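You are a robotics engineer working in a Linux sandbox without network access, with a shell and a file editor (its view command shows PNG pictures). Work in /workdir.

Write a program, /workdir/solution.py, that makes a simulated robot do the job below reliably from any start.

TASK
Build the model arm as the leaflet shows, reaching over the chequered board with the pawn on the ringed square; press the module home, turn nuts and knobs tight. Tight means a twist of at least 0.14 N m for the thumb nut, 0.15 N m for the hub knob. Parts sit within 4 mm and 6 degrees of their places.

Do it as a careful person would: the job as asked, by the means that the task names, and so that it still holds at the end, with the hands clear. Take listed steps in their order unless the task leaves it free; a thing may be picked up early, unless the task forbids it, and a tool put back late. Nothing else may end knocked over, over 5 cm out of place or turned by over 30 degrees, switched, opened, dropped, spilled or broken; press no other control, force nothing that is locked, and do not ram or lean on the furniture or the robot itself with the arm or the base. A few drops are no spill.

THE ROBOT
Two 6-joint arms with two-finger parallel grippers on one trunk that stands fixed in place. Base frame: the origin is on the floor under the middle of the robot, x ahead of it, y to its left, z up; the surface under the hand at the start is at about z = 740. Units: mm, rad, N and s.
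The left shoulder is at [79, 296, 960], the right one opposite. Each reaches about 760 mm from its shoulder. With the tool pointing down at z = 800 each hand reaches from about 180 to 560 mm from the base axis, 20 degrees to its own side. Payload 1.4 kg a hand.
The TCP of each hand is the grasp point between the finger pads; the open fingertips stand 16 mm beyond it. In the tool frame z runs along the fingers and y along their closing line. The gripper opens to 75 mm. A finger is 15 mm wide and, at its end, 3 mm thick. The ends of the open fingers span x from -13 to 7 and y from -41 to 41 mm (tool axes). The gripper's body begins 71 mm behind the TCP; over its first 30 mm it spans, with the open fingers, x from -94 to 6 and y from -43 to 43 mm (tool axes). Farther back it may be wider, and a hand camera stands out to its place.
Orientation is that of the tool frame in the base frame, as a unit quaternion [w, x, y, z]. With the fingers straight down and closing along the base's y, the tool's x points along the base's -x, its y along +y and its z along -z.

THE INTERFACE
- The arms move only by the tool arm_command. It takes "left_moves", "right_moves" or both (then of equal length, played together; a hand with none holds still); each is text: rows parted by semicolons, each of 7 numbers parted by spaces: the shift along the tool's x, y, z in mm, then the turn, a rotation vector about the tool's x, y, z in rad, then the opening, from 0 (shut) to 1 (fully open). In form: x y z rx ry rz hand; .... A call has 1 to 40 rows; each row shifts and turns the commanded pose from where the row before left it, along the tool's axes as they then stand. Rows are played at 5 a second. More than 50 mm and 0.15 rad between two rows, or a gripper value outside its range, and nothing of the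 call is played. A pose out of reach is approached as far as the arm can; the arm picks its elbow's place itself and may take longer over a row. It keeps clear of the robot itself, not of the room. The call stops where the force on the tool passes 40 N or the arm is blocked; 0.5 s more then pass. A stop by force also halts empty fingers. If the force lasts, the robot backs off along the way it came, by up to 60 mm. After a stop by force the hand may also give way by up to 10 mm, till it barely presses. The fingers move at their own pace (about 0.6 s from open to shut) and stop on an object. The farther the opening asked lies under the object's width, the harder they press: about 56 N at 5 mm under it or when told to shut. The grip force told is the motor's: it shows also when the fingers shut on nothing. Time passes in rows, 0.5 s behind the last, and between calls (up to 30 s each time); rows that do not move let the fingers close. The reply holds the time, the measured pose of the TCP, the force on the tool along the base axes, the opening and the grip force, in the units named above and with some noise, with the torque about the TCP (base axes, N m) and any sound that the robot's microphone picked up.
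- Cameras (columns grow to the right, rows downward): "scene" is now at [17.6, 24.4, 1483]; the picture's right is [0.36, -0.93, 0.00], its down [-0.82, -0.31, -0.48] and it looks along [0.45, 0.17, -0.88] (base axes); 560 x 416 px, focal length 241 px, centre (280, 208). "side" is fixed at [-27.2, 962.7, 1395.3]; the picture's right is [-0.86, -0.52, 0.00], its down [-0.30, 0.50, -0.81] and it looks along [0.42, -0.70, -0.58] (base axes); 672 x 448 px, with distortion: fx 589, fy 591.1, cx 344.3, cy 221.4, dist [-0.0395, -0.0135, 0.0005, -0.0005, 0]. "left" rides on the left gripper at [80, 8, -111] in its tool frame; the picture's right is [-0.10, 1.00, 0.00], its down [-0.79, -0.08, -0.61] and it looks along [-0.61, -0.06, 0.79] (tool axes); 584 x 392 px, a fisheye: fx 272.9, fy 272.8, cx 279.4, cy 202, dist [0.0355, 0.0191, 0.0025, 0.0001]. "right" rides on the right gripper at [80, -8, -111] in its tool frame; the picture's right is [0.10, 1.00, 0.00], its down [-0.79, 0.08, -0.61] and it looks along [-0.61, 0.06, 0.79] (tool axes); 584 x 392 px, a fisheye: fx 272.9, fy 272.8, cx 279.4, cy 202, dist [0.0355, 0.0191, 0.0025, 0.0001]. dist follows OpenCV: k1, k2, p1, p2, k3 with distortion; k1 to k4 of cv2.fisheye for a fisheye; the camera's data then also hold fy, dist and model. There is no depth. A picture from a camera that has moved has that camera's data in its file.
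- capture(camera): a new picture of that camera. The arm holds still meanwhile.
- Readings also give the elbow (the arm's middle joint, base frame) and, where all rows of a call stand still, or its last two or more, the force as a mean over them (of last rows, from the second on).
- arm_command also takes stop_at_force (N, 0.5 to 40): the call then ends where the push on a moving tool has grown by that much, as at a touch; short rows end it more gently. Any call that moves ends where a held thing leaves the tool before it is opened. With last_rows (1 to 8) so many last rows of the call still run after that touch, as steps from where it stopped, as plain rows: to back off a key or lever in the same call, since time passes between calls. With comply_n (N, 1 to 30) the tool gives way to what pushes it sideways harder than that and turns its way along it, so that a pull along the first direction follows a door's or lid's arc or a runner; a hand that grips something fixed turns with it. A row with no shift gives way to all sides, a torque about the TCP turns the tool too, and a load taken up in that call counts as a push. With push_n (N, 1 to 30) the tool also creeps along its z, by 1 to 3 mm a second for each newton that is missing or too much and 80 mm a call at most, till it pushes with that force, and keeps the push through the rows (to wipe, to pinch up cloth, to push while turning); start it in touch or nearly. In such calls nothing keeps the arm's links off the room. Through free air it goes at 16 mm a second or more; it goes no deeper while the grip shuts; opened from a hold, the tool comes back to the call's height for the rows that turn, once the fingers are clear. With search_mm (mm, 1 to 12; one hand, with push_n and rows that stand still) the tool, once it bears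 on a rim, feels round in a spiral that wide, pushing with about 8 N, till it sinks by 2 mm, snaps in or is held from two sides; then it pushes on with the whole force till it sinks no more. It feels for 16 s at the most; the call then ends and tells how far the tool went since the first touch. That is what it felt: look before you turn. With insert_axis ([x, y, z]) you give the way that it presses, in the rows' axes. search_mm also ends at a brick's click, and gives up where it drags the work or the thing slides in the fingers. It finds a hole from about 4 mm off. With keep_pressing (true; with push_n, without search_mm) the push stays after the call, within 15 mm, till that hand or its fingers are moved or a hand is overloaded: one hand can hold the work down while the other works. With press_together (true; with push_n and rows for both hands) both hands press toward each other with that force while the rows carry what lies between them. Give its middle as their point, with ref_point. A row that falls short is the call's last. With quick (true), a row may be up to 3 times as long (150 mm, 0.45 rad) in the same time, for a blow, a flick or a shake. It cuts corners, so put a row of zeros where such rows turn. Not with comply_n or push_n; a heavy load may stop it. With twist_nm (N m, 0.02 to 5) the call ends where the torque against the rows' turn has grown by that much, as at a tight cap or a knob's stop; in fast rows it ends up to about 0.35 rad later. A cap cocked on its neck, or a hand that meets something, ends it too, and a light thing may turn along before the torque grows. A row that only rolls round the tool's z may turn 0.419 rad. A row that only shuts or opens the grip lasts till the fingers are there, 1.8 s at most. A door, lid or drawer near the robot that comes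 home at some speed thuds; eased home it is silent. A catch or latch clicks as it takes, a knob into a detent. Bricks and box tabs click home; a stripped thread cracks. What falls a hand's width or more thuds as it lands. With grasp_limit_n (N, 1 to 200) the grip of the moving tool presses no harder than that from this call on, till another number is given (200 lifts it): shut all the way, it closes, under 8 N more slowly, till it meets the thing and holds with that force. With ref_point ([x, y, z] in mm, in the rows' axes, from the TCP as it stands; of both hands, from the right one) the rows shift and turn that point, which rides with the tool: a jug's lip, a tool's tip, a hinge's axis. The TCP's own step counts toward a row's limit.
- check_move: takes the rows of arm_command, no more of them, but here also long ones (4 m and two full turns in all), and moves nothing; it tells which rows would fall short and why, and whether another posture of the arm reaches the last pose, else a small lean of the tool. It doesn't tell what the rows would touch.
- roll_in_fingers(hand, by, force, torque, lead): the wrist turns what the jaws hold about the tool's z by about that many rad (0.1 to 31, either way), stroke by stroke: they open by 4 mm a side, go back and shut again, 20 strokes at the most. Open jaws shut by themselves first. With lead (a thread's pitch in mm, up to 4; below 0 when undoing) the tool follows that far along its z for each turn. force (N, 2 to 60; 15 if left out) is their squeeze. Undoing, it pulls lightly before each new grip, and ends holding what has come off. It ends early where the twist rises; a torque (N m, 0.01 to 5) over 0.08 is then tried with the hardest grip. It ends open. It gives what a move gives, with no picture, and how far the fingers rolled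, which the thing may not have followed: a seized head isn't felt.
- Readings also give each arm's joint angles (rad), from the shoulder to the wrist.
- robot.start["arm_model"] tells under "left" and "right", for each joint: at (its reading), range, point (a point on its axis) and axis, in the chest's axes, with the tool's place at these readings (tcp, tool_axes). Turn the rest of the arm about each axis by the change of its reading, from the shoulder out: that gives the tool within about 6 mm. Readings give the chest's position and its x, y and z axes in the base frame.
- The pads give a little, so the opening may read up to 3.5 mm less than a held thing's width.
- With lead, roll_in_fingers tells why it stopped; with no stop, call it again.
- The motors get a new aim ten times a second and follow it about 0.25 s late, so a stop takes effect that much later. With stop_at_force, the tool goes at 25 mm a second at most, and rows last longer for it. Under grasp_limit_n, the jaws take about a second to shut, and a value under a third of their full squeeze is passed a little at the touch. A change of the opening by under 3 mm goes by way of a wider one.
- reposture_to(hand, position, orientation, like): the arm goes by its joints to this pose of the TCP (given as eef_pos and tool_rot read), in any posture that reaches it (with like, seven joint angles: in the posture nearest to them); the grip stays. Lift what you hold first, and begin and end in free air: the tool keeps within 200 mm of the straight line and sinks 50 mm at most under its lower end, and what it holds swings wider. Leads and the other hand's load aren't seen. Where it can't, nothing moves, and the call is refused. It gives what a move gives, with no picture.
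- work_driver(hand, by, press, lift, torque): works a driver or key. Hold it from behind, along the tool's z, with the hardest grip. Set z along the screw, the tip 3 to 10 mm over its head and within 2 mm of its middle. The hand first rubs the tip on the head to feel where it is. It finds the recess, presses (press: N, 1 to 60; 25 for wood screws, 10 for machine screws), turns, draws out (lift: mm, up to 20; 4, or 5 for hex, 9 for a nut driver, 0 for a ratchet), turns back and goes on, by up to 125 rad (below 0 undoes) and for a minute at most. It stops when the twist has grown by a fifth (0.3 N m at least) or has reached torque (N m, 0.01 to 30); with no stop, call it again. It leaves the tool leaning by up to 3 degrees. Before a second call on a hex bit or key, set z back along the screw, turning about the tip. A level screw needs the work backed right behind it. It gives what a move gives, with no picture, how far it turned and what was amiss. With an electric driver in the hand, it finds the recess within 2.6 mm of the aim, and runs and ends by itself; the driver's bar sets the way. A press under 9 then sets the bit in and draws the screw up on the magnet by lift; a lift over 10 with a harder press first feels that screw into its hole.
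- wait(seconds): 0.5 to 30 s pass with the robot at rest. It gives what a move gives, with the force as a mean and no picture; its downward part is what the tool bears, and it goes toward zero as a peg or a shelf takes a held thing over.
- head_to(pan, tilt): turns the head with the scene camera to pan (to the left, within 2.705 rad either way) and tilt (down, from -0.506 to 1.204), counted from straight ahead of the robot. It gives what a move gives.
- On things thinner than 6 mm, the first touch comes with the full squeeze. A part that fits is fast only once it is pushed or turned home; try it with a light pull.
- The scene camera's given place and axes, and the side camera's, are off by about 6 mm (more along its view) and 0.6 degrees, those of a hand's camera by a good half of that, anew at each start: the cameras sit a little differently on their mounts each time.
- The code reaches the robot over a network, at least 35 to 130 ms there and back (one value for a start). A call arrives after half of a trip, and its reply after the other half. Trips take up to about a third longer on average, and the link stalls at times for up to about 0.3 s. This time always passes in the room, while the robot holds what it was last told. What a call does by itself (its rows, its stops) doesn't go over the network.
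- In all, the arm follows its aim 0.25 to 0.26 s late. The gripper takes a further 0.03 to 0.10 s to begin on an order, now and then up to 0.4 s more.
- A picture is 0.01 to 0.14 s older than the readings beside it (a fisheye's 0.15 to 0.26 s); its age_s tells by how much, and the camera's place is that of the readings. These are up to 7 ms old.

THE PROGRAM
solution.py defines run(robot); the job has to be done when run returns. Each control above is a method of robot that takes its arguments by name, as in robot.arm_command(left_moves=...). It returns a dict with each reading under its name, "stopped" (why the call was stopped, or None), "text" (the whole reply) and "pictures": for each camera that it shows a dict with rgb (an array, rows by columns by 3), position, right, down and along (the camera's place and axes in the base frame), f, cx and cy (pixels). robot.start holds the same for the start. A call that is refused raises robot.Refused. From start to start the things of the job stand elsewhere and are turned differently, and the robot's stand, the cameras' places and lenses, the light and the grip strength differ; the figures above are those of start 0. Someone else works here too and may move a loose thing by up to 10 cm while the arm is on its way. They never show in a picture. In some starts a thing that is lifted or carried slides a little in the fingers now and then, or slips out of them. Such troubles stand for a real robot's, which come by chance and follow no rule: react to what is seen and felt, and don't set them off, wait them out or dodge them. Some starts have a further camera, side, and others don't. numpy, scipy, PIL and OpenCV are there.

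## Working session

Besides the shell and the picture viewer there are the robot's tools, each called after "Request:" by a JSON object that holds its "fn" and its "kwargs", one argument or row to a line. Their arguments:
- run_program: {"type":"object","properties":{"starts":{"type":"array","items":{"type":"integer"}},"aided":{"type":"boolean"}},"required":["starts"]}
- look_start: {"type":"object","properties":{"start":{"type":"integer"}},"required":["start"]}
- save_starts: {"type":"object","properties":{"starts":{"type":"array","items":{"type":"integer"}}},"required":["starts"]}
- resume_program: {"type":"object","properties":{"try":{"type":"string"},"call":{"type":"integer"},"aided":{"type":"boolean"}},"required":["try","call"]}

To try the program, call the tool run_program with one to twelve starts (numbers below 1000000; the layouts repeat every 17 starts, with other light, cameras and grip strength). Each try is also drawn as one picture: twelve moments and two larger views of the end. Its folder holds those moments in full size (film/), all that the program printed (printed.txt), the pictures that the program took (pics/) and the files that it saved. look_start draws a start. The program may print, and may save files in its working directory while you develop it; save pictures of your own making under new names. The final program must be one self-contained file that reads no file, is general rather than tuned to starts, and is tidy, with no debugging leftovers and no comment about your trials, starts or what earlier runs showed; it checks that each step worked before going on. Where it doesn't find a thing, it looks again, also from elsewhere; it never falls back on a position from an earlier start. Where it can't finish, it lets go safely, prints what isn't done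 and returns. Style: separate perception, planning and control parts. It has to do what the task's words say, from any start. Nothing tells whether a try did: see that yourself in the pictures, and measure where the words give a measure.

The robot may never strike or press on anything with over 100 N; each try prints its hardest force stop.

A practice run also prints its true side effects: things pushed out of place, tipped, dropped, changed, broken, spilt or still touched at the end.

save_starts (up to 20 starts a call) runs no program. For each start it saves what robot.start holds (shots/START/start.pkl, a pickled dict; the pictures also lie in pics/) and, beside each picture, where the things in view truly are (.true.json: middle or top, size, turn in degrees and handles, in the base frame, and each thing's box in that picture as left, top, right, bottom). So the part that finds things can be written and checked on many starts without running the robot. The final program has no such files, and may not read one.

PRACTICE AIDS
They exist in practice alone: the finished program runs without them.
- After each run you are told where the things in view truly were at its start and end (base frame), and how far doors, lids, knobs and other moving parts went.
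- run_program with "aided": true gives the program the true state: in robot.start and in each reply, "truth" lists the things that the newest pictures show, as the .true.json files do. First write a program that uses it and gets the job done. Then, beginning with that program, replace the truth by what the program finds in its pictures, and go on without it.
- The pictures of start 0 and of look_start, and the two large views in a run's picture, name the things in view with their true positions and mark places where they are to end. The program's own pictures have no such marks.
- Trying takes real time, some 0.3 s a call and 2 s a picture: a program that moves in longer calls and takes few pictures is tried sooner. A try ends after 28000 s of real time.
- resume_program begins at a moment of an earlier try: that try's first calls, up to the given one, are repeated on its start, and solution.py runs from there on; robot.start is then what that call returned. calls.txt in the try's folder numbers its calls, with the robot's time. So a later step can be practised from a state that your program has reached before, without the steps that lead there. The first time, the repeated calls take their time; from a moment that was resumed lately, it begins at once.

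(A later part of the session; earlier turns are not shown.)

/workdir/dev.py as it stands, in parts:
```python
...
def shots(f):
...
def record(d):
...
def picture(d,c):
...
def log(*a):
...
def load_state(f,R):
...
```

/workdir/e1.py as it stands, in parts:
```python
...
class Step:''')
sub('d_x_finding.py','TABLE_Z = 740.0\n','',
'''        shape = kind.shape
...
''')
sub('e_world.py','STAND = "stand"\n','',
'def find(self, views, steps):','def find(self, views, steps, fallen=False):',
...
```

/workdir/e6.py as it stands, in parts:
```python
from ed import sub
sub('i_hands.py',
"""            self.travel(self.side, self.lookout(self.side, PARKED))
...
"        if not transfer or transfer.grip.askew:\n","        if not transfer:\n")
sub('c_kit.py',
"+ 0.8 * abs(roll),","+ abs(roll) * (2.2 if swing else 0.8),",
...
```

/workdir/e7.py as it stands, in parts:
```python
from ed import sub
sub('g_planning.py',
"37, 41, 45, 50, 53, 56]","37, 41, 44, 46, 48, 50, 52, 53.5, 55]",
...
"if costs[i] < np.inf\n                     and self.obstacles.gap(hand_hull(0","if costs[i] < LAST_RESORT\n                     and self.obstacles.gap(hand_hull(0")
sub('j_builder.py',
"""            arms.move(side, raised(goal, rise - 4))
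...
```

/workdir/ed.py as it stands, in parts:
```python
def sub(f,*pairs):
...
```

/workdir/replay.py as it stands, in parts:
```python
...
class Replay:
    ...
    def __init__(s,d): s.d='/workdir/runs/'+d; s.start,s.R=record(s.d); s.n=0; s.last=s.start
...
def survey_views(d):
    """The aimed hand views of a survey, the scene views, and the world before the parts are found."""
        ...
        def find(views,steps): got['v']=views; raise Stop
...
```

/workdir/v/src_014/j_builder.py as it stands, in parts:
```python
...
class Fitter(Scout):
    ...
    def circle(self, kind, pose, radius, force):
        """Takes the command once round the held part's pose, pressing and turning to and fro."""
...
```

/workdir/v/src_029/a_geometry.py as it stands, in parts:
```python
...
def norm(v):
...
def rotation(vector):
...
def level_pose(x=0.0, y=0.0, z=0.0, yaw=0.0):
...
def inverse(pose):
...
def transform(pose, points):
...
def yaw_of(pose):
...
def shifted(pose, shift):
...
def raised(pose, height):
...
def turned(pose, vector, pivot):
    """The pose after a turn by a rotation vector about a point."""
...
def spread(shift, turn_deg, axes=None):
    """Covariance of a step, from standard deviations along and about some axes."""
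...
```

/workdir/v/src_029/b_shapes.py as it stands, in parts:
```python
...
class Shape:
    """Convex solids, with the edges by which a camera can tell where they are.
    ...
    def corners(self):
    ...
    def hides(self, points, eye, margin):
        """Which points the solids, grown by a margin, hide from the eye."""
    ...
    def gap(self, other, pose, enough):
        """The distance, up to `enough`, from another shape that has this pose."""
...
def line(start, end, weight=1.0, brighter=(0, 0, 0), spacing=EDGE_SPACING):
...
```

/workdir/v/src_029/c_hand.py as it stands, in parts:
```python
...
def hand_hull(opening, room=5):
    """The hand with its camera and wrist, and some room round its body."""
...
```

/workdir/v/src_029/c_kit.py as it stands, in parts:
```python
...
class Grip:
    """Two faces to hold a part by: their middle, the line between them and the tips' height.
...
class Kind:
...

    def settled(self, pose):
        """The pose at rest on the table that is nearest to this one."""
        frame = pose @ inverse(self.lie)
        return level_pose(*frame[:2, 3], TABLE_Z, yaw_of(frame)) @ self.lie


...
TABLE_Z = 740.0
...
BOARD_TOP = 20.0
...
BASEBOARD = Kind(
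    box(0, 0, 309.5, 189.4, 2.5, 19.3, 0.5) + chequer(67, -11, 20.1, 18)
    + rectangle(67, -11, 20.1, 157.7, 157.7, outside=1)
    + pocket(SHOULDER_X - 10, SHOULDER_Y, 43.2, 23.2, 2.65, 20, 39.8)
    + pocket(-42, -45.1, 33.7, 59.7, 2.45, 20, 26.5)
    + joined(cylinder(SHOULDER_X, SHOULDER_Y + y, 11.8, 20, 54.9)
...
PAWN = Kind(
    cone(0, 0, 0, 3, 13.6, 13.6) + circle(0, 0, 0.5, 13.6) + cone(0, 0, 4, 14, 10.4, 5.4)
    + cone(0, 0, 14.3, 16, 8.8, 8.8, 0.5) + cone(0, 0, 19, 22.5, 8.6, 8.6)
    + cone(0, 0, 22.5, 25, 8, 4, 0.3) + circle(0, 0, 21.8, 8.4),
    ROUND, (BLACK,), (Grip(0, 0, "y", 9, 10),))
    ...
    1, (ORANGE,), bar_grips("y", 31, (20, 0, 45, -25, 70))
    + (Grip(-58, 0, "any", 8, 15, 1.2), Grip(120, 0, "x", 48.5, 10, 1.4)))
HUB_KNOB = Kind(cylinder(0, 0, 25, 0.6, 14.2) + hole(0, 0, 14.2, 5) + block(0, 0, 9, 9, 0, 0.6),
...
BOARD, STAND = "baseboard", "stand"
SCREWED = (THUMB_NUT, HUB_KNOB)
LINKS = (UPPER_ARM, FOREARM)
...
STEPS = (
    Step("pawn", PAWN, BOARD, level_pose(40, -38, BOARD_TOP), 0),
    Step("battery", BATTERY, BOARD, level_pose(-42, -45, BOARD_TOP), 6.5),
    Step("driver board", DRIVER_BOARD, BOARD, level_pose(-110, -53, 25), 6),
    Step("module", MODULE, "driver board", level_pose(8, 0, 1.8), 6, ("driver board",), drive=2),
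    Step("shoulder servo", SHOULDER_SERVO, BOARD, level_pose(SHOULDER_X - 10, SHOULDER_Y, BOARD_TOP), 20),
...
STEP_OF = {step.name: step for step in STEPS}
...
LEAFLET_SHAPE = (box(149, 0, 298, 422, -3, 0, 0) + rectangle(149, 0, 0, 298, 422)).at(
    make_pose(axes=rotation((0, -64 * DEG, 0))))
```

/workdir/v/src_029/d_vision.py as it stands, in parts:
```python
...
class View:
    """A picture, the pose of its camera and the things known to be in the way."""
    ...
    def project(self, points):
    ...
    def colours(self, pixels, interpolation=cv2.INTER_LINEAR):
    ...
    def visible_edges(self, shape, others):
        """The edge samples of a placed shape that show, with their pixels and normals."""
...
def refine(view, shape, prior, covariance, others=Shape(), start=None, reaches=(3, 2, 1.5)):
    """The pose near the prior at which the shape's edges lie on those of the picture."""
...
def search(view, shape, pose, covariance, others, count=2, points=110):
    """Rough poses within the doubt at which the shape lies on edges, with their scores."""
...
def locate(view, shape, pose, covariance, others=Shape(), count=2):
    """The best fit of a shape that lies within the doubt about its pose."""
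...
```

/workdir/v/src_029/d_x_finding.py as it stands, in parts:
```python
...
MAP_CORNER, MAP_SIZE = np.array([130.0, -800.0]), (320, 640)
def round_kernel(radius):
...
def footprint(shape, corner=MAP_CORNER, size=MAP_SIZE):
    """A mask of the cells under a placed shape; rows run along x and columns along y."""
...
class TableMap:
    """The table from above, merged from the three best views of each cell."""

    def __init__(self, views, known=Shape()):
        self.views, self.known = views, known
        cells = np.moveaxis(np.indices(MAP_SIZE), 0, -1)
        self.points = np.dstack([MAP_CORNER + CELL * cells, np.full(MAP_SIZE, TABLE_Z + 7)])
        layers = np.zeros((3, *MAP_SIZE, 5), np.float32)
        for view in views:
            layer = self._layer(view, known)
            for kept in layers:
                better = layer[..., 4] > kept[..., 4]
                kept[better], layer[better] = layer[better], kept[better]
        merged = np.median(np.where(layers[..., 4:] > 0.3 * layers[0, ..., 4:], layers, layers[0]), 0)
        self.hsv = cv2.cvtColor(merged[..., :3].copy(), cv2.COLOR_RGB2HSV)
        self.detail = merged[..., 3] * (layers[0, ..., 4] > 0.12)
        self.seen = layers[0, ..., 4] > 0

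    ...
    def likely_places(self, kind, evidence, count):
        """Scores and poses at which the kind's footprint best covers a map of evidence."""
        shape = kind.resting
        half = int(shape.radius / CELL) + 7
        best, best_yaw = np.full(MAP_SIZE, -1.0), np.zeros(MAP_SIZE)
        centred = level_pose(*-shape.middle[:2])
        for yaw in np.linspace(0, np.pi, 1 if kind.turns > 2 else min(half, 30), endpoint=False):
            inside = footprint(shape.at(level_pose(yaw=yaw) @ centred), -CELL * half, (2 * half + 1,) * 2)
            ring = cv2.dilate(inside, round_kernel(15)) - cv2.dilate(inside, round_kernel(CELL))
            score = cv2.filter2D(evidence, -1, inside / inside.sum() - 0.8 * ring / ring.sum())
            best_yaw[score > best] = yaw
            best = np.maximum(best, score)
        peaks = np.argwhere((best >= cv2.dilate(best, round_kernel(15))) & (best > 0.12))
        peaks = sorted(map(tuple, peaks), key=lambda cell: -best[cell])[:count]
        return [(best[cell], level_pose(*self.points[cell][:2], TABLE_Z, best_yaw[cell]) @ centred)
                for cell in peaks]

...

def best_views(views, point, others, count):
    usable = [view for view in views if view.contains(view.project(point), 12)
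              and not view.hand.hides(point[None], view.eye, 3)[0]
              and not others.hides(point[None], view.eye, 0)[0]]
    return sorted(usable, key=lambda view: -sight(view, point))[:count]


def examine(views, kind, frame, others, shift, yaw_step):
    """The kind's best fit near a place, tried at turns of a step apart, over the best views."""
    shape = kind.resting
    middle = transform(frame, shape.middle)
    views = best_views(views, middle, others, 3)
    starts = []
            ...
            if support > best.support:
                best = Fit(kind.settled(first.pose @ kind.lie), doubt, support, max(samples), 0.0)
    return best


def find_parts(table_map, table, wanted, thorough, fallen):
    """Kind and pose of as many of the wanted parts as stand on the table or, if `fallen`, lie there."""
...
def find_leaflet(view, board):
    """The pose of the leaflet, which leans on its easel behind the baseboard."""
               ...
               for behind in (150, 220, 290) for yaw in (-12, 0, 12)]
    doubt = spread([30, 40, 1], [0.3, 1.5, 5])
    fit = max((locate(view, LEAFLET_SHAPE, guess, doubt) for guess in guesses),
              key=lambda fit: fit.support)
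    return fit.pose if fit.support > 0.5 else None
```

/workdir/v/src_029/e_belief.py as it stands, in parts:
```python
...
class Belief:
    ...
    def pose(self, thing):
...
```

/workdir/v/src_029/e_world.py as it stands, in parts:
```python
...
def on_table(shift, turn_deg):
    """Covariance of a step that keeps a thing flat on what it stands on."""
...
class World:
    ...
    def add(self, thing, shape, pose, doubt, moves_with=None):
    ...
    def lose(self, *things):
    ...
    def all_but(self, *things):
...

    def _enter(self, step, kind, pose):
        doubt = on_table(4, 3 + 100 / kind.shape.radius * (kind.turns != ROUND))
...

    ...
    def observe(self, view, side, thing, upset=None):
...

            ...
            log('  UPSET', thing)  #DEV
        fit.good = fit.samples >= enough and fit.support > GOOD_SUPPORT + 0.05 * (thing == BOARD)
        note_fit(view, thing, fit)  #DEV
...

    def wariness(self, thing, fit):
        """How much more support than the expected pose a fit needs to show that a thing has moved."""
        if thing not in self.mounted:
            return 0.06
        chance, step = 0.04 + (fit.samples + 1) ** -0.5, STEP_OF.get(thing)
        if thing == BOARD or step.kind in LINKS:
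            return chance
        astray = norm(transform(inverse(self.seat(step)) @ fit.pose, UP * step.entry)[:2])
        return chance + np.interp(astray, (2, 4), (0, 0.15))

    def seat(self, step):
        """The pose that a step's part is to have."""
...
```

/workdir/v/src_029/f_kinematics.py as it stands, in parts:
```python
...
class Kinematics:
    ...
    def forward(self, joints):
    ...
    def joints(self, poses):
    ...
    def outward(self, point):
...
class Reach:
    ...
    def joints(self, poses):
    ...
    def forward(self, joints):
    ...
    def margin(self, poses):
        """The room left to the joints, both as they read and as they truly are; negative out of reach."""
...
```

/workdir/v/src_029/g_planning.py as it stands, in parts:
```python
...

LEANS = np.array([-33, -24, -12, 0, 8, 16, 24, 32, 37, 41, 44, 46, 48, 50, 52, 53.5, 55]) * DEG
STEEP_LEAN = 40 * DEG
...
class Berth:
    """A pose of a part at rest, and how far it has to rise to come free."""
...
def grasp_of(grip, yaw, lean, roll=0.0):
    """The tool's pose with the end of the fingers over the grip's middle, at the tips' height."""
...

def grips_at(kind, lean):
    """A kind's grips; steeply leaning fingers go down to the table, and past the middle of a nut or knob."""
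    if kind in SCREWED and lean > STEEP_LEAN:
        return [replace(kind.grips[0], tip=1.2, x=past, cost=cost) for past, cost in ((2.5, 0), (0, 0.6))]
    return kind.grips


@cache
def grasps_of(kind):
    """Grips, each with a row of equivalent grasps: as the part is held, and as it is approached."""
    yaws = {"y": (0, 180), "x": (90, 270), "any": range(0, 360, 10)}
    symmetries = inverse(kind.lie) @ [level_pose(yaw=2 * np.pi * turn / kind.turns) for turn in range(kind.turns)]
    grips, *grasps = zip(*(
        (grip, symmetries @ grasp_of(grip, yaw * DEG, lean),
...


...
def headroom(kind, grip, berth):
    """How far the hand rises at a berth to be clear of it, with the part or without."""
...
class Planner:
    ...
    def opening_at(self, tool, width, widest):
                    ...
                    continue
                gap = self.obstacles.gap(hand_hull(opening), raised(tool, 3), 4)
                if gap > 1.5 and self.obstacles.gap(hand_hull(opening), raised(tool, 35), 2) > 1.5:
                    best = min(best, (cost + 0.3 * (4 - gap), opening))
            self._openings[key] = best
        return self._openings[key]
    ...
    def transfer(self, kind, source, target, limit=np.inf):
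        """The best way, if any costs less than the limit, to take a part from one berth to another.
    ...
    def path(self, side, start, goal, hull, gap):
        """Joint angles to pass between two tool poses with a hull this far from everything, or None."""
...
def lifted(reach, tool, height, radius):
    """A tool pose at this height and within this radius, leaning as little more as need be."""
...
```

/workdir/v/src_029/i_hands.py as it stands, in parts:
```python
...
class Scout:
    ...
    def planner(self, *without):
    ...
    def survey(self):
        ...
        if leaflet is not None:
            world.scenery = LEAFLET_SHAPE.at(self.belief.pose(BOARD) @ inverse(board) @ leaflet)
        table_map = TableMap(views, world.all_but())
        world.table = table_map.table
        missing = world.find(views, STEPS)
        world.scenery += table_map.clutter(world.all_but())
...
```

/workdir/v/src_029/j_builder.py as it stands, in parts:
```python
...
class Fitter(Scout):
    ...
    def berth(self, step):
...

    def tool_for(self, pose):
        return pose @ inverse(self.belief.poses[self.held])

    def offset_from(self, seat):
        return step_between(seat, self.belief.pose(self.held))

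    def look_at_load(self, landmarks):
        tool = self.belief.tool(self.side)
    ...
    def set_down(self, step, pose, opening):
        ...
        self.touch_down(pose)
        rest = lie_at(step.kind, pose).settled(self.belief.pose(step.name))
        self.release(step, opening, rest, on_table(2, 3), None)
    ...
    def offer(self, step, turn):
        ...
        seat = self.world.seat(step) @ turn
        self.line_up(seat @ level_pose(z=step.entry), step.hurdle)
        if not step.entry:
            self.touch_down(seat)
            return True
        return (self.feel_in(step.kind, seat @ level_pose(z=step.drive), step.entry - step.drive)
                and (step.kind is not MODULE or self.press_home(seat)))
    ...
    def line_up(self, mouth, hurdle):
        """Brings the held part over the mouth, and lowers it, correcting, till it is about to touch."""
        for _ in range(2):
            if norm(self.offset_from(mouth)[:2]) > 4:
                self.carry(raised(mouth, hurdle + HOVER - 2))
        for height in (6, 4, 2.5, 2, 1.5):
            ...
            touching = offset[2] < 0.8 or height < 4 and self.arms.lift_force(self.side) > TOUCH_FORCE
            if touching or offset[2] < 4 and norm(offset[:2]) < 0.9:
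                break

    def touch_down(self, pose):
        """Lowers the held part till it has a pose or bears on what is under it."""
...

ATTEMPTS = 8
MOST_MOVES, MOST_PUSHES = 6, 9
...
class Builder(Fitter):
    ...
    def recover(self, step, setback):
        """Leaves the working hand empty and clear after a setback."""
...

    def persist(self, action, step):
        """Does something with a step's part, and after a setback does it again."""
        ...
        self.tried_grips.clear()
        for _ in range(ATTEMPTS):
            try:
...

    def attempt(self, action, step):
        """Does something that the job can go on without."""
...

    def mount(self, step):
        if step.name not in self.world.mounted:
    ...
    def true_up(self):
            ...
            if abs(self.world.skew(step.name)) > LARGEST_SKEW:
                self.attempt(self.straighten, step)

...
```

View /workdir/v/show.png

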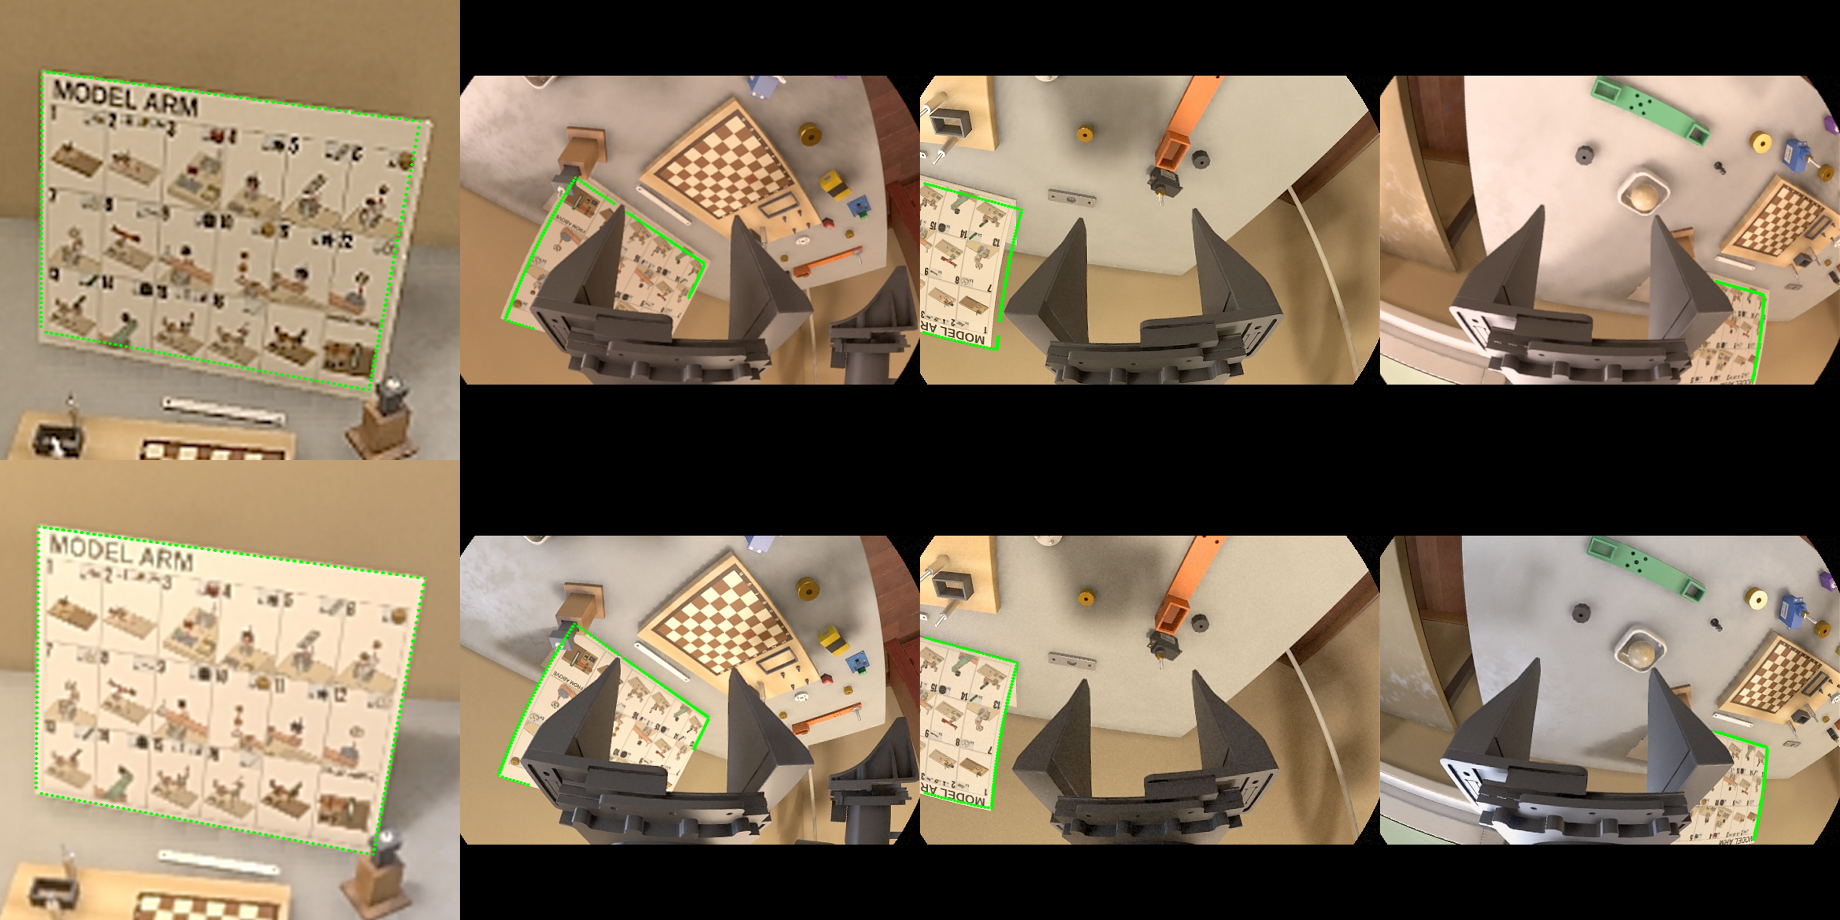

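```bash
cd /workdir && cat > e8.py <<'EOF'
from ed import sub
sub('c_kit.py',"rotation((0, -64 * DEG, 0))","rotation((0, -60 * DEG, 0))")
sub('d_x_finding.py',"doubt = spread([30, 40, 1], [0.3, 1.5, 5])","doubt = spread([30, 40, 3], [0.3, 1, 5])",
"""    return fit.pose if fit.support > 0.5 else None
""",'''    return fit.pose if fit.support > 0.5 else None


def settle_leaflet(views, guess):
    """The pose of the leaflet, near a guess, that the views which show most of it bear out best."""
    placed = LEAFLET_SHAPE.at(guess)
    views = sorted(views, key=lambda view: -len(view.visible_edges(placed, Shape())[0]))[:5]
    doubt = spread([18, 12, 0.5], [0.1, 0.5, 1.5])
    poses = [guess] + [locate(view, LEAFLET_SHAPE, guess, doubt, count=4).pose for view in views]
    return max(poses, key=lambda pose: sum(refine(view, LEAFLET_SHAPE, pose, spread(1, 0.2)).support
                                           for view in views))
''')
sub('i_hands.py',"""            world.scenery = LEAFLET_SHAPE.at(self.belief.pose(BOARD) @ inverse(board) @ leaflet)
""","""            guess = self.belief.pose(BOARD) @ inverse(board) @ leaflet
            world.scenery = LEAFLET_SHAPE.at(settle_leaflet(views, level_pose(*guess[:2, 3], TABLE_Z, yaw_of(guess))))
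""")
EOF
python e8.py; rm -f v/vw_*.pkl; cat > t85.py <<'EOF'
from replay import *
for d in sys.argv[1:]:
    d=os.path.basename(d); views,sv_,B0,B,sc=survey_views(d); g=B@inverse(B0)@find_leaflet(sv_[-1],B0); c=sc.solids[0]; lo=c[c[:,2]<760].mean(0)
    t=time.time(); h=settle_leaflet(views,level_pose(lo[0]+26,lo[1]+8,740,yaw_of(g)))
    print(int(d[9:])%17,d[9:],g[:2,3].round(),lo[:2].round(),h[:2,3].round(),'%.1fs'%(time.time()-t))
EOF
(python t85.py runs/029_* > v/o1.txt 2>&1 &  python t85.py runs/027_* > v/o2.txt 2>&1; wait); cat v/o1.txt v/o2.txt | sort -n | cut -c1-150
```

```text
0 102 [670. 156.] [678. 156.] [676. 156.] 0.6s
1 103 [663. 112.] [675. 114.] [667. 112.] 0.7s
1 35 [666. 113.] [668. 113.] [673. 113.] 0.6s
2 104 [722.  97.] [732.  95.] [729.  99.] 0.8s
3 37 [655.  95.] [662. 101.] [659.  86.] 0.8s
4 106 [637. 128.] [640. 130.] [639. 130.] 0.6s
5 107 [774.  -1.] [777.  -1.] [776.  -1.] 0.8s
5 124 [773.  -1.] [777.  -1.] [776.  -1.] 0.8s
5 73 [776.  -1.] [778.  -1.] [777.  -1.] 0.9s
5 90 [776.  -1.] [778.  -2.] [776.  -0.] 0.6s
6 40 [638. 144.] [647. 144.] [644. 141.] 0.6s
7 41 [655.  51.] [657.  52.] [656.  52.] 0.7s
8 42 [713. -34.] [714. -34.] [713. -32.] 0.8s
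9 43 [709. -21.] [711. -21.] [711. -21.] 0.9s
10 112 [667. -21.] [670. -20.] [669. -20.] 1.0s
11 113 [723.  52.] [726.  51.] [724.  52.] 0.7s
11 45 [722.  52.] [724.  52.] [723.  52.] 0.7s
12 114 [733. 127.] [735. 126.] [733. 128.] 1.1s
12 46 [731. 127.] [742. 125.] [740. 125.] 0.8s
13 115 [664. 112.] [674. 120.] [672. 111.] 0.8s
14 116 [723. 143.] [730. 142.] [729. 141.] 1.3s
14 133 [753. 150.] [736. 139.] [735. 139.] 0.7s
14 31 [724. 143.] [729. 143.] [734. 139.] 0.8s
16 50 [642. 108.] [645. 108.] [646. 111.] 1.0s
```

```bash
cd /workdir && grep -h "push" runs/029_start124/log.txt | cut -c1-150 | head -5; python lg.py 029:107 0 '==|push\?|push (left|right)|found|shut' | cut -c1-170; python lg.py 029:102 640-670 'SETBACK|found|==|see elbow knob|TEXT' | cut -c1-140; python calls.py 029:102 643-656 | cut -c1-130; python lg.py 029:116 640-665 'shut|skew|twisted'
```

```text
52 t88  push? inf [786.1 100.1] 86.86
583 t1066  push? inf [786.1 100.1] 86.86
1136 t2193  push? inf [786.1 100.1] 86.86
1136 t2193 == push rod  []
1136 t2193 SETBACK push rod no hand can take it to its place
36 == fetch shoulder knob left 1.52 Grip(x=0, y=0, across='y', width=25, tip=4, cost=0, swing=0, roll=.0) [380 297.5 740]
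43 shut 24.5 25
52 push? inf [716.6 -6.8] 99.21
52 push right [730.4 -50.3 754.2] [-38.3 -23.9 1.8] [.7 .5 -.6] [.4 -.9 -.2]
69 found push rod [688.3 -18.4 740] [0 0 1]
69 push? 8.03 [688.3 -18.4] 91.19
69 push right [705.2 -80.7 754.9] [-23.1 .1 .8] [.5 .4 -.7] [.6 -.8 -0]
84 found push rod [677.6 -19.4 740] [0 0 1]
84 push? inf [677.6 -19.4] 89.63
84 push left [676.1 67.9 755.6] [.1 -41.6 -.4] [.6 -.3 -.7] [.3 .9 -.2]
102 found push rod [675.3 -24.1 740] [0 0 1]
102 push? inf [675.3 -24.1] 89.93
102 push left [673.6 63.1 755.6] [.3 -41.6 -.4] [.6 -.4 -.7] [.3 .9 -.2]
120 found push rod [674.2 -34.4 740] [0 0 1]
120 push? inf [674.2 -34.4] 90.16
120 push right [670 42.9 755.1] [.7 -77.4 1.2] [.5 .5 -.7] [.6 -.8 -.2]
138 found push rod [677.4 -109.6 740] [0 0 1]
138 push? inf [677.4 -109.6] 92.73
138 push right [657.6 -67.4 757.6] [39.4 .9 -1.6] [.5 -0 -.8] [-.4 .9 -.3]
155 found push rod [705.2 -103 740] [0 0 1]
155 push? 14.16 [705.2 -103] 86.9
155 push right [703.9 -24.9 754] [-2.4 -41.9 .9] [.6 .5 -.7] [.6 -.8 -0]
171 found push rod [703.4 -136 740] [0 0 1]
171 == fetch push rod right 3.81 Grip(x=0, y=0, across='y', width=12, tip=1.2, cost=np.float64(1.2649110640673518), swing=-.8377580409572782, roll=.0) [385 -200 740]
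177 shut 10.6 12
187 == pawn [('left', (.6), (0, 0, 'y', 9, 10, 0, 0, .0), -12)]
194 shut 7.8 9
206 == battery [('left', (.3), (0, 0, 'x', 32, 9.5, 0, 0, .0), 16)]
642 see elbow knob .24/.32 n100 s15 [7.7 -1.9 .9 0 -0 .1] [19.4 -9.9 0 -.1 .1 -0]
642 SETBACK elbow knob the part is not where it was
650 found elbow knob [315.5 71.5 740] [0 0 1]
650 == elbow knob [('left', (.0), (0, 0, 'y', 25, 4, 0, 0, .0), 0)]
650 SETBACK elbow knob there is no free way
652 == elbow knob [('left', (.7), (0, 0, 'y', 25, 4, 0, 0, .0), 0)]
652 SETBACK elbow knob there is no free way
654 == elbow knob [('left', (1.4), (0, 0, 'y', 25, 4, 0, 0, .0), 0)]
654 SETBACK elbow knob there is no free way
656 == elbow knob [('left', (1.8), (2.5, 0, 'y', 25, 1.2, 0, 0, .0), 41)]
658 see elbow knob .75/.75 n101 s1 [-.6 -1.3 .4 -.3 .1 0]
665 see elbow knob .71/.76 n65 s7 [-.4 -1.5 .7 -.1 .9 .8] [-4.5 -4.4 2 -.8 1.5 .5]
643 l t1109.2 2 d [ 1.2 -0.9  2.2] at [288.1  13.8 788.5] [ 0.92  0.69  1.68  0.74  1.57 -0.14] F [-0.6 -0.1 -0.1] w 45.1 
644 l t1110.2 2 d [-0.2  0.6 27.1] at [287.6  15.7 812.3] [ 0.92  0.64  1.66  0.82  1.57 -0.14] F [ 0.6 -0.7 -0.7] w 45.1 
645 l t1113.8 15 d [ 38.5  68.3 117.1] at [324.   83.6 932.4] [ 0.69  0.46  1.44  1.25  1.58 -0.  ] F [ 0.4 -1.2  1. ] w 75.1 
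647 l t1117.3 13 d [-93.5   1.7 -41.6] at [231.5  86.2 893.2] [0.9  0.33 1.82 1.1  1.58 0.  ] F [-0.7  0.4  0.2] w 75.1 
649 l t1120.8 13 d [-15.5 -93.   40.9] at [215.9  -7.1 934.6] [ 1.1   0.47  1.43  1.25  1.57 -0.  ] F [ 0.6 -0.4  1.5] w 75.1 
651 l t1124.1 2 d [ 0.1 -0.1  2. ] at [216.   -7.1 933.9] [ 1.1   0.47  1.43  1.25  1.57 -0.  ] F [-1.6  1.3  0.1] w 45.1 
652 l t1125.0 2 d [ 0.4  0.5 25.8] at [216.8  -7.7 957.8] [ 1.1   0.47  1.34  1.35  1.57 -0.  ] F [ 1.1 -0.8 -0.4] w 45.1 
653 l t1126.9 2 d [ 0.2 -0.6 -0.6] at [217.3  -7.9 957.6] [ 1.1   0.47  1.34  1.34  1.57 -0.  ] F [-0.6  0.6 -0.1] w 45.1 
654 l t1127.9 2 d [ 0.8  0.7 28. ] at [218.2  -6.8 986.4] [ 1.1   0.47  1.22  1.46  1.57 -0.  ] F [-1.3  0.3 -2. ] w 45.1 
655 l t1130.0 2 d [0.3 0.2 0.8] at [218.1  -7.9 987. ] [ 1.1   0.47  1.21  1.46  1.57 -0.  ] F [-0.7 -0.4 -0.7] w 45.1 
656 l t1131.0 2 d [ 0.5 -2.  29.5] at [ 218.    -8.2 1013.7] [ 1.1   0.4   1.2   1.45  1.58 -0.01] F [ 0.6  0.2 -0.4] w 45.1 
648 shut 48 48.5
649 twisted [1.6 -0 1 -.2 -.2 1.2] .21
650 twisted [.2 -.2 -.1 -.1 -.1 .7] .21
651 twisted [.1 -.2 .1 -.1 -.1 .6] .27
655 skew .7
661 shut 29.5 30
```

```bash
cd /workdir && cat > t86.py <<'EOF'
from dev import *
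f=[f for f in glob.glob('runs/029_start102/state_6[34]*.pkl')]; f.sort(); i,b=load_state(f[-1],None); st=STEPS[i]; print(st.name)
b.belief.poses[st.name]=level_pose(315.5,71.5,740); pl=b.planner(st.name); src=b.berth(st)
t=pl.transfer(st.kind,src,Berth(b.world.seat(st),st.entry)); goal=raised(src.pose@t.approach,headroom(st.kind,t.grip,src)); pl=b.planner(); r=pl.reaches['left']
start=r.forward(np.array([1.1,.47,1.43,1.25,1.57,0])); hull=hand_hull(75)
print(goal[:3,3],goal[:3,0],r.joints(goal),[pl.obstacles.gap(hull,p,60) for p in (start,goal)])
v=[lifted(r,start,945,np.inf),lifted(r,goal,945,np.inf)]; C=r.joints(np.array([start,*v,goal])); print(C,[r.margin(x) for x in v])
for a,c in itertools.pairwise(C): print([(round(float(pl.things.gap(hull,r.forward(q),40))),round(float(FURNITURE.gap(hull,r.forward(q),40)))) for q in np.linspace(a,c,9)])
print([round(float(FURNITURE.gap(hull,raised(goal,h),40))) for h in range(0,160,20)])
EOF
python t86.py; cat > t87.py <<'EOF'
import glob,re,numpy as np
V=lambda s:np.array(s.split(),float)
rows=[];L=[]
for f in sorted(glob.glob('runs/02[3-9]_start*/log.txt')):
    T=open(f).read().split('\n')
    for i,l in enumerate(T):
        if ' line ' in l and ' line ' not in T[i+1]: L.append((np.hypot(*V(re.search(r'\[(.*?)\]',l)[1])[:2]),f[5:-8],l.split()[0]))
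        m=re.search(r'see (.*) ([\d.]+)/([\d.]+) n(\d+) s(\d+) \[(.*?)\] ?(?:\[(.*?)\])?',l)
        if not m or not m[7]: continue
        up='UPSET' in T[i+1]; j=i+1+up
        t=re.search(r'truth (.*) err \[(.*?)\]',T[j])
        if t and t[1]==m[1] and ' line ' in T[j+1]:
            d=V(m[7])-V(m[6]); e=V(t[2])[:3]; near,far=(e-d[:3],e) if up else (e,e+d[:3])
            rows.append((float(m[3])-float(m[2]),int(m[4]),int(m[5]),m[1],f[6:8]+f[14:-8],np.hypot(*near[:2]),np.hypot(*far[:2]),np.hypot(*d[3:5]),up,float(m[2])))
for r in sorted(rows)[::-1]:
    if r[8]: print('%.2f n%d s%d %s %s near %.1f far %.1f tilt %.0f'%r[:8],'base %.2f'%r[9],'KEEP' if r[0]>0.04+(r[1]+1)**-.5 else '')
print(len(L),[(round(a,1),b,c) for a,b,c in sorted(L)[-10:]])
EOF
python t87.py | sed 's/np.float64//g' | cut -c1-500
```

```text
Traceback (most recent call last):
  File "/workdir/t86.py", line 2, in <module>
    f=[f for f in glob.glob('runs/029_start102/state_6[34]*.pkl')]; f.sort(); i,b=load_state(f[-1],None); st=STEPS[i]; print(st.name)
                                                                                             ~^^^^
IndexError: list index out of range
Traceback (most recent call last):
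  File "/workdir/t87.py", line 7, in <module>
    if ' line ' in l and ' line ' not in T[i+1]: L.append((np.hypot(*V(re.search(r'\[(.*?)\]',l)[1])[:2]),f[5:-8],l.split()[0]))
                                                                       ~~~~~~~~~~~~~~~~~~~~~~~~~^^^
TypeError: 'NoneType' object is not subscriptable
```

```bash
cd /workdir && n=$(grep " STATE .* 16$" runs/029_start102/log.txt | cut -d' ' -f1); sed -i "s/state_6\[34\]\*/state_$n/" t86.py; python t86.py; sed -i "s/if ' line ' in l and/if ' line [' in l and/" t87.py; python t87.py | sed 's/np.float64//g' | cut -c1-500
```

```text
elbow knob
[315.75  71.93 782.2 ] [0.5  0.87 0.  ] [ 0.87  0.55  1.95  0.62  1.58 -1.24] [np.float64(52.14372255656754), np.float64(7.3206646885395905)]
[[ 1.1   0.47  1.43  1.25  1.57 -0.  ]
 [ 1.1   0.47  1.38  1.31  1.57 -0.  ]
 [ 0.86  0.31  1.59  1.21  1.58 -1.25]
 [ 0.87  0.55  1.95  0.62  1.58 -1.24]] [np.float64(0.22922555941334322), np.float64(0.3253598748961801)]
[(40, 40), (40, 40), (40, 40), (40, 40), (40, 40), (40, 40), (40, 40), (40, 40), (40, 40)]
[(40, 40), (40, 40), (40, 40), (40, 40), (40, 40), (40, 40), (40, 40), (40, 40), (40, 40)]
[(40, 40), (40, 40), (40, 40), (40, 40), (40, 40), (40, 40), (26, 40), (11, 40), (7, 26)]
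[26, 40, 40, 40, 40, 40, 40, 40]
0.22 n102 s8 model gripper 2731 near 21.8 far 8.6 tilt 6 base 0.46 KEEP
0.14 n251 s33 shoulder servo 29112 near 0.4 far 0.3 tilt 2 base 0.68 KEEP
0.09 n133 s5 model gripper 2731 near 16.0 far 7.2 tilt 9 base 0.63 
0.08 n138 s3 model gripper 2731 near 0.3 far 4.1 tilt 0 base 0.66 
0.07 n21 s1 pawn 29106 near 1.6 far 0.5 tilt 6 base 0.64 
0.06 n413 s0 forearm 2750 near 0.4 far 1.8 tilt 0 base 0.63 
578 [((2.0), '029_start104', '998'), ((2.1), '027_start42', '187'), ((2.1), '027_start40', '897'), ((2.2), '027_start46', '618'), ((2.3), '027_start40', '650'), ((2.4), '027_start50', '83'), ((3.0), '027_start31', '797'), ((3.2), '027_start40', '876'), ((3.5), '027_start31', '1375'), ((19.5), '029_start106', '65')]
```

```bash
cd /workdir && cat >> t86.py <<'EOF'
print()
for yaw in range(0,15,2):
    b.belief.poses[st.name]=level_pose(315.5,71.5,740,yaw*DEG+OPT.get('y',0)); pl=b.planner(st.name); src=b.berth(st)
    t=pl.transfer(st.kind,src,Berth(b.world.seat(st),st.entry)); goal=raised(src.pose@t.approach,headroom(st.kind,t.grip,src)); pl=b.planner()
    v=[lifted(r,start,945,np.inf),lifted(r,goal,945,np.inf)]; C=r.joints(np.array([start,*v,goal]))
    print(yaw,goal[:3,0],[pl.path('left',start,goal,hand_hull(w),16) is not None for w in (75,45)],[round(float(pl.obstacles.gap(hull,r.forward(q),40))) for q in np.linspace(C[2],C[3],19)[-7:]])
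EOF
python t86.py | tail -8; sed -n '/def gap/,/return/p' src/b_shapes.py
```

```text
0 [0.5  0.87 0.  ] [True, True] [39, 30, 21, 13, 9, 8, 7]
2 [0.47 0.88 0.  ] [True, True] [39, 30, 21, 14, 11, 10, 7]
4 [0.44 0.9  0.  ] [True, True] [39, 30, 21, 15, 13, 13, 7]
6 [0.41 0.91 0.  ] [True, True] [39, 30, 21, 16, 15, 14, 7]
8 [0.37 0.93 0.  ] [True, True] [39, 30, 21, 17, 18, 16, 7]
10 [0.34 0.94 0.  ] [True, True] [39, 30, 21, 21, 20, 16, 7]
12 [-0.31 -0.95  0.  ] [False, False] [-1, -3, -3, -3, 0, 1, 3]
14 [0.02 1.   0.  ] [True, True] [40, 40, 40, 33, 24, 16, 7]
    def gap(self, other, pose, enough):
        """The distance, up to `enough`, from another shape that has this pose."""
        points = transform(pose, other.skeleton)
        least = self.clearance(points, enough)
        near = ((self.skeleton > points.min(0) - enough) & (self.skeleton < points.max(0) + enough)).all(1)
        if least > 0 and near.any():
            return other.clearance(transform(inverse(pose), self.skeleton[near]), least)
```

```bash
cd /workdir && cat > t88.py <<'EOF'
from dev import *
out=[]
for d in sorted(glob.glob('runs/02[79]_start*')):
    T=open(d+'/log.txt').read().split('\n'); n1=[int(l.split()[0]) for l in T if l.endswith(' 1') and 'STATE' in l]
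    if not n1: continue
    ns=[int(l.split()[0]) for l in T if ' misfit ' in l and int(l.split()[0])<=n1[0]]
    S,R=record(d); F=shots(d+'/fits.pkl')
    for n in ns:
        f=[x for x in F if x[0]==n and x[1]=='pawn'][0]; v=View(picture(d,R[n-1])[1],f[2]); v.hand=Shape(f[5])
        def dark(P):
            pts=transform(P,[s.mean(0) for s in PAWN.shape.solids]); pts=pts[~v.hand.hides(pts,v.eye,1)]
            ring=transform(P,[(25*np.cos(a),25*np.sin(a),0) for a in np.arange(0,6.28,.2)])
            g=lambda p:v.colours(v.project(p)[None])[0].max(1)
            return np.median(g(pts))/np.percentile(g(ring),80) if len(pts) else 0
        o=[dark(shifted(f[3],(20*np.cos(a),20*np.sin(a),0))) for a in np.arange(0,6.28,.5)]
        out.append('%s %.2f|%.2f|%.2f,%.2f'%(d[14:],f[4],dark(f[3]),*np.percentile(o,[15,50])))
print(*out,sep='  ')
EOF
python t88.py
```

```text
31 0.62|0.23|0.31,0.81  35 0.61|0.12|0.39,0.65  37 0.72|0.14|0.43,0.88  40 0.70|0.12|0.45,0.85  41 0.78|0.14|0.52,0.75  42 0.64|0.16|0.44,0.90  43 0.60|0.17|0.39,0.70  45 0.71|0.13|0.36,0.71  46 0.61|0.16|0.41,0.84  50 0.70|0.21|0.28,0.78  73 0.71|0.15|0.36,0.89  90 0.65|0.23|0.35,0.61  102 0.64|0.15|0.42,0.83  103 0.59|0.16|0.40,0.48  104 0.54|0.21|0.36,0.54  106 0.36|0.57|0.56,0.68  106 0.42|0.65|0.65,0.76  107 0.75|0.19|0.27,0.69  112 0.70|0.15|0.42,0.84  113 0.64|0.13|0.40,0.73  114 0.49|0.17|0.24,0.64  114 0.55|0.12|0.45,0.85  115 0.70|0.11|0.44,0.74  116 0.55|0.23|0.24,0.78  124 0.71|0.27|0.00,0.66  133 0.68|0.19|0.00,0.73
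```

```bash
cd /workdir && grep -H "TEXT.*left the tool" runs/0*/log.txt | sed 's/runs.//; s/_start/:/; s/.log.txt:/ /' | while read r n rest; do echo "$r $n $(echo $rest | grep -o 'row [0-9]*') | $(python lg.py $r $((n-2))-$n 'shut|line|feel|settle' | tail -1 | cut -c1-30) | $(python calls.py $r $n-$n 2>/dev/null | cut -d' ' -f4- | cut -c1-32)"; done | tail -24
```

```text
014:8 1290 row 12 |  | 12 d [3.8 5.7 1.8] at [563.   76
014:8 1295 row 12 |  | 12 d [3.  5.5 1.3] at [563.3  77
014:8 1300 row 12 |  | 12 d [3.5 5.9 1.1] at [563.4  78
014:8 1305 row 12 |  | 12 d [3.  6.8 0.4] at [562.4  80
014:9 296 row 7 |  | 13 d [-4.2 -0.8  1.2] at [569.  
014:9 301 row 8 |  | 13 d [-2.2 -4.3  1.4] at [581.3 
014:9 305 row 10 |  | 13 d [-2.6 -3.6  8. ] at [587.  
014:9 317 row 5 |  | 13 d [-2.9 -2.4  1.5] at [565.7 
014:9 372 row 13 |  | 13 d [-1.2  2.1  2.8] at [554.  
014:9 380 row 13 |  | 13 d [-3.3  2.9  0.3] at [580.8 
014:9 436 row 12 |  | 13 d [-3.3  2.   1.7] at [543.7 
014:9 440 row 6 |  | 13 d [ 0.6 -3.5  1.5] at [582.1 
014:9 448 row 5 |  | 13 d [ 0.3 -0.   6.8] at [564.5 
014:9 453 row 6 |  | 13 d [-0.7 -2.   9.7] at [580.5 
014:9 519 row 13 |  | 28 d [-5.8 -6.   1.3] at [502.2 
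014:9 528 row 6 |  | 28 d [ 2.4 -8.4 -1.4] at [512.6 
014:9 566 row 7 |  | 28 d [ -5.7 -10.7   3.5] at [505
021:2 662 row 1 | 660 shut 29.5 30 | 18 d [ 19.2 277.1  -2.9] at [ 33
027:46 135 row 8 | 133 shut 31.4 32 | 16 d [ 115.4 -157.3   34. ] at [
027:46 152 row 9 | 150 shut 31.4 32 | 16 d [ 121.9 -151.1   34. ] at [
027:50 563 row 12 | 561 shut 28.1 29 | 32 d [ -11.2 -237.   161.5] at [
029:113 181 row 2 | 179 shut 20.8 21 | 25 d [-181.1 -142.3   71. ] at [
029:124 814 row 3 | 812 shut 29.9 30 | 22 d [163.5 206.8 139.9] at [354
029:133 722 row 2 |  | 2 d [ -2.4   1.1 -13.7] at [386.
```

```bash
cd /workdir && cat > e9.py <<'EOF'
from ed import sub
sub('c_kit.py',
'''    def settled(self, pose):
        """The pose at rest on the table that is nearest to this one."""
        frame = pose @ inverse(self.lie)
        return level_pose(*frame[:2, 3], TABLE_Z, yaw_of(frame)) @ self.lie''',
'''    def settled(self, pose, level):
        """The pose at rest on a level surface that is nearest to this one."""
        frame = pose @ inverse(self.lie)
        return level_pose(*frame[:2, 3], level, yaw_of(frame)) @ self.lie''',
'Grip(120, 0, "x", 48.5, 10, 1.4)','Grip(120, 0, "x", 51, 10, 1.4)')
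sub('d_x_finding.py',
'"""The table from above, merged','"""The table, or another level surface, from above, merged',
"""    def __init__(self, views, known=Shape()):
        self.views, self.known = views, known
""","""    def __init__(self, views, known=Shape(), level=TABLE_Z):
        self.views, self.known, self.level = views, known, level
""",
"np.full(MAP_SIZE, TABLE_Z + 7)","np.full(MAP_SIZE, level + 7)",
"level_pose(*self.points[cell][:2], TABLE_Z, best_yaw","level_pose(*self.points[cell][:2], self.level, best_yaw",
"kind.settled(first.pose @ kind.lie)","kind.settled(first.pose @ kind.lie, frame[2, 3])",
"def best_views(",'''def looks_dark(view, shape, pose):
    """Whether a view shows something much darker than its surroundings where a shape is to stand."""
    cores = transform(pose, [corners.mean(0) for corners in shape.solids])
    cores = cores[~view.hand.hides(cores, view.eye, 1)]
    if not len(cores):
        return False
    ring = circle(0, 0, 0, 50).at(pose).edges[:, :3]
    inside, around = (view.colours(view.project(points)[None])[0].max(1) for points in (cores, ring))
    return np.median(inside) < 0.42 * np.percentile(around, 80)


def best_views(''')
sub('e_world.py',
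"""        fit.good = fit.samples >= enough""","""        if shape is PAWN.shape and thing in self.mounted and not looks_dark(view, shape, fit.pose):
            fit.support = 0.0
        fit.good = fit.samples >= enough""",
"""        if thing not in self.mounted:
            return 0.06
        chance, step = 0.04 + (fit.samples + 1) ** -0.5, STEP_OF.get(thing)
        if thing == BOARD or step.kind in LINKS:
            return chance
""","""        chance, step = 0.04 + (fit.samples + 1) ** -0.5, STEP_OF.get(thing)
        if thing not in self.mounted:
            return chance if self.belief.carriers[thing] else 0.06
        if thing == BOARD or step.kind in LINKS:
            return chance
""",
"    def _enter(self, step, kind, pose):",'''    def find_on_board(self, views, step):
        """Enters a part if the views show it loose on the baseboard; tells whether they do."""
        slab, *fixtures = BASEBOARD.shape.at(self.belief.pose(BOARD)).solids
        board_map = TableMap(views, self.all_but(BOARD) + Shape(fixtures), TABLE_Z + BOARD_TOP)
        for kind, pose in find_parts(board_map, footprint(Shape([slab])), [step.kind], False, True):
            self._enter(step, kind, pose)
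        return step.name in self.shapes

    def _enter(self, step, kind, pose):''')
sub('i_hands.py',"        world.table = table_map.table\n","        world.table = table_map.table * (cv2.dilate(footprint(world.scenery), round_kernel(5)) == 0)\n")
sub('g_planning.py',"52, 53.5, 55]","52, 53.5, 55, 57, 60, 64, 70]",
("def grips_at(kind, lean):","@cache\ndef grasps_of"),
'''def grips_at(kind, lean):
    """The grips that keep the camera off the table at a lean.

    Steeply leaning fingers go all the way down, and past the middle of a nut or knob.
    """
    grips = kind.grips
    if kind in SCREWED and lean > STEEP_LEAN:
        grips = [replace(grips[0], tip=1.2, x=past, cost=cost) for past, cost in ((2.5, 0), (0, 0.6))]
    lowest = transform(grasp_of(replace(grips[0], tip=0), 0, lean), hand_hull(0).skeleton)[:, 2].min()
    return [grip for grip in grips if grip.tip + lowest > -1.5]


''',
"""                gap = self.obstacles.gap(hand_hull(opening), raised(tool, 3), 4)
                if gap > 1.5 and self.obstacles.gap(hand_hull(opening), raised(tool, 35), 2) > 1.5:
                    best = min(best, (cost + 0.3 * (4 - gap), opening))
""","""                hull = hand_hull(opening)
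                gap = self.obstacles.gap(hull, raised(tool, 3), 4)
                if gap > 1.5 and self.obstacles.gap(hull, raised(tool, 35), 2) > 1.5:
                    roofed = any(self.things.gap(hull, raised(tool, height), 5) < 5 for height in (55, 85))
                    best = min(best, (cost + 0.3 * (4 - gap) + roofed, opening))
""")
sub('j_builder.py',
"settled(self.belief.pose(step.name))","settled(self.belief.pose(step.name), TABLE_Z)",
"""    def tool_for(self, pose):
        return pose @ inverse(self.belief.poses[self.held])
""",'''    def tool_for(self, pose):
        """The tool's pose that gives the held part this pose, tilted a little if it is else out of reach."""
        reach, tool = self.belief.reach(self.side), pose @ inverse(self.belief.poses[self.held])
        axis = np.cross(reach.arm.outward(tool[:3, 3]), UP)
        tools = [turned(tool, axis * tilt * DEG, pose[:3, 3]) for tilt in sorted(range(-7, 8), key=abs)]
        return tools[np.argmax(reach.margin(tools) > 0)]
''',
"""        self.line_up(seat @ level_pose(z=step.entry), step.hurdle)
        if not step.entry:
            self.touch_down(seat)
            return True
""","""        if not self.line_up(seat @ level_pose(z=step.entry), step.hurdle):
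            return False
        if not step.entry:
            self.touch_down(seat)
            return norm(self.offset_from(seat)[:2]) < 2.5
""",
'''and lowers it, correcting, till it is about to touch."""''','''and lowers it, correcting, till it is about to touch.

        It tells whether the part has come into line.
        """''',
"""            if touching or offset[2] < 4 and norm(offset[:2]) < 0.9:
                break
""","""            if touching or offset[2] < 4 and norm(offset[:2]) < 0.9:
                break
        return norm(offset[:2]) < 5
""",
"    def persist(self, action, step):","    def persist(self, action, step, attempts=ATTEMPTS):",
"for _ in range(ATTEMPTS):","for _ in range(attempts):",
('    def attempt(self, action, step):','    def mount('),'''    def attempt(self, action, step, attempts=ATTEMPTS):
        """Does something that the job can go on without."""
        try:
            self.persist(action, step, attempts)
        except Setback as setback:
            self.recover(step, setback)

''',
"self.attempt(self.straighten, step)","self.attempt(self.straighten, step, 1)",
"ATTEMPTS = 8","ATTEMPTS = 10")
EOF
python e9.py; grep -n "settled(" src/*.py | cut -c1-120; cat > t89.py <<'EOF'
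from replay import *
import dev
for d in sys.argv[1:]:
    views,sv_,B0,B,sc=survey_views(d); _,b=load_state('runs/%s/state_36.pkl'%d,None); out=[]
    for k in dict.fromkeys(s.kind for s in STEPS):
        st=[s for s in STEPS if s.kind is k][0]; C=[]; dev.log=lambda *a:C.append(a[2:4]); P=b.belief.pose(st.name); b.world.lose(st.name)
        if b.world.find_on_board(views,st): out.append('%s %.2f n%d'%(st.name,*max(C)))
        b.world.add(st.name,k.shape,P,on_table(1,1))
    print(d,out)
EOF
time (python t89.py 029_start102 029_start103 & python t89.py 029_start106 029_start133; wait)
```

```text
src/c_kit.py:41:    def settled(self, pose, level):
src/d_x_finding.py:155:                best = Fit(kind.settled(first.pose @ kind.lie, frame[2, 3]), doubt, support, max(
src/j_builder.py:128:        rest = lie_at(step.kind, pose).settled(self.belief.pose(step.name), TABLE_Z)
029_start102 ['module 0.63 n94']
029_start103 ['battery 0.54 n211', 'module 0.53 n94', 'clamp bar 0.54 n170', 'first thumb nut 0.55 n109', 'first counterweight 0.53 n123']
029_start106 ['pawn 0.53 n38', 'battery 0.56 n211', 'module 0.57 n94', 'first thumb nut 0.53 n105', 'first counterweight 0.57 n123']
029_start133 ['battery 0.55 n211', 'module 0.56 n94', 'clamp bar 0.60 n170', 'model gripper 0.53 n194']
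real	1m28.166s
user	2m39.217s
sys	0m1.479s
```

```bash
cd /workdir && cat > t90.py <<'EOF'
from replay import *
import dev
for d in sys.argv[1:]:
    views,sv_,B0,B,sc=survey_views(d); _,b=load_state('runs/%s/state_36.pkl'%d,None); out=[]; S=b.world.scenery
    for k in dict.fromkeys(s.kind for s in STEPS):
        st=[s for s in STEPS if s.kind is k][0]; C=[]; dev.log=lambda *a:C.append(a[2:4]); P=b.belief.pose(st.name); b.world.lose(st.name); b.world.scenery=S+k.shape.at(P)
        if not b.world.find(views,[st],True): out.append('%s %.2f n%d %s'%(st.name,*max(C),b.belief.pose(st.name)[:2,3].round()))
        b.world.add(st.name,k.shape,P,on_table(1,1))
    print(d,out)
EOF
time (timeout 560 python t90.py 029_start102 & timeout 560 python t90.py 029_start106; wait)
```

```text
029_start106 ['pawn 0.54 n40 [620. 263.]', 'battery 0.57 n152 [617. 292.]', 'module 0.58 n60 [336. 405.]', 'first thumb nut 0.58 n77 [625. 278.]', 'shoulder knob 0.56 n86 [625. 249.]', 'first counterweight 0.65 n64 [627. 279.]', 'finger servo 0.56 n89 [ 308. -229.]']
029_start102 ['pawn 0.53 n41 [676. 161.]', 'module 0.59 n80 [686. 269.]', 'shoulder servo 0.55 n161 [687. 356.]', 'first thumb nut 0.57 n61 [699. 369.]', 'shoulder knob 0.58 n88 [676. 145.]', 'first counterweight 0.63 n103 [683. 209.]', 'elbow servo 0.55 n161 [687. 356.]', 'model gripper 0.69 n31 [680. 261.]', 'finger servo 0.67 n79 [696. 337.]', 'push rod 0.63 n135 [670.  89.]']
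real	2m18.707s
user	4m10.256s
sys	0m1.326s
```

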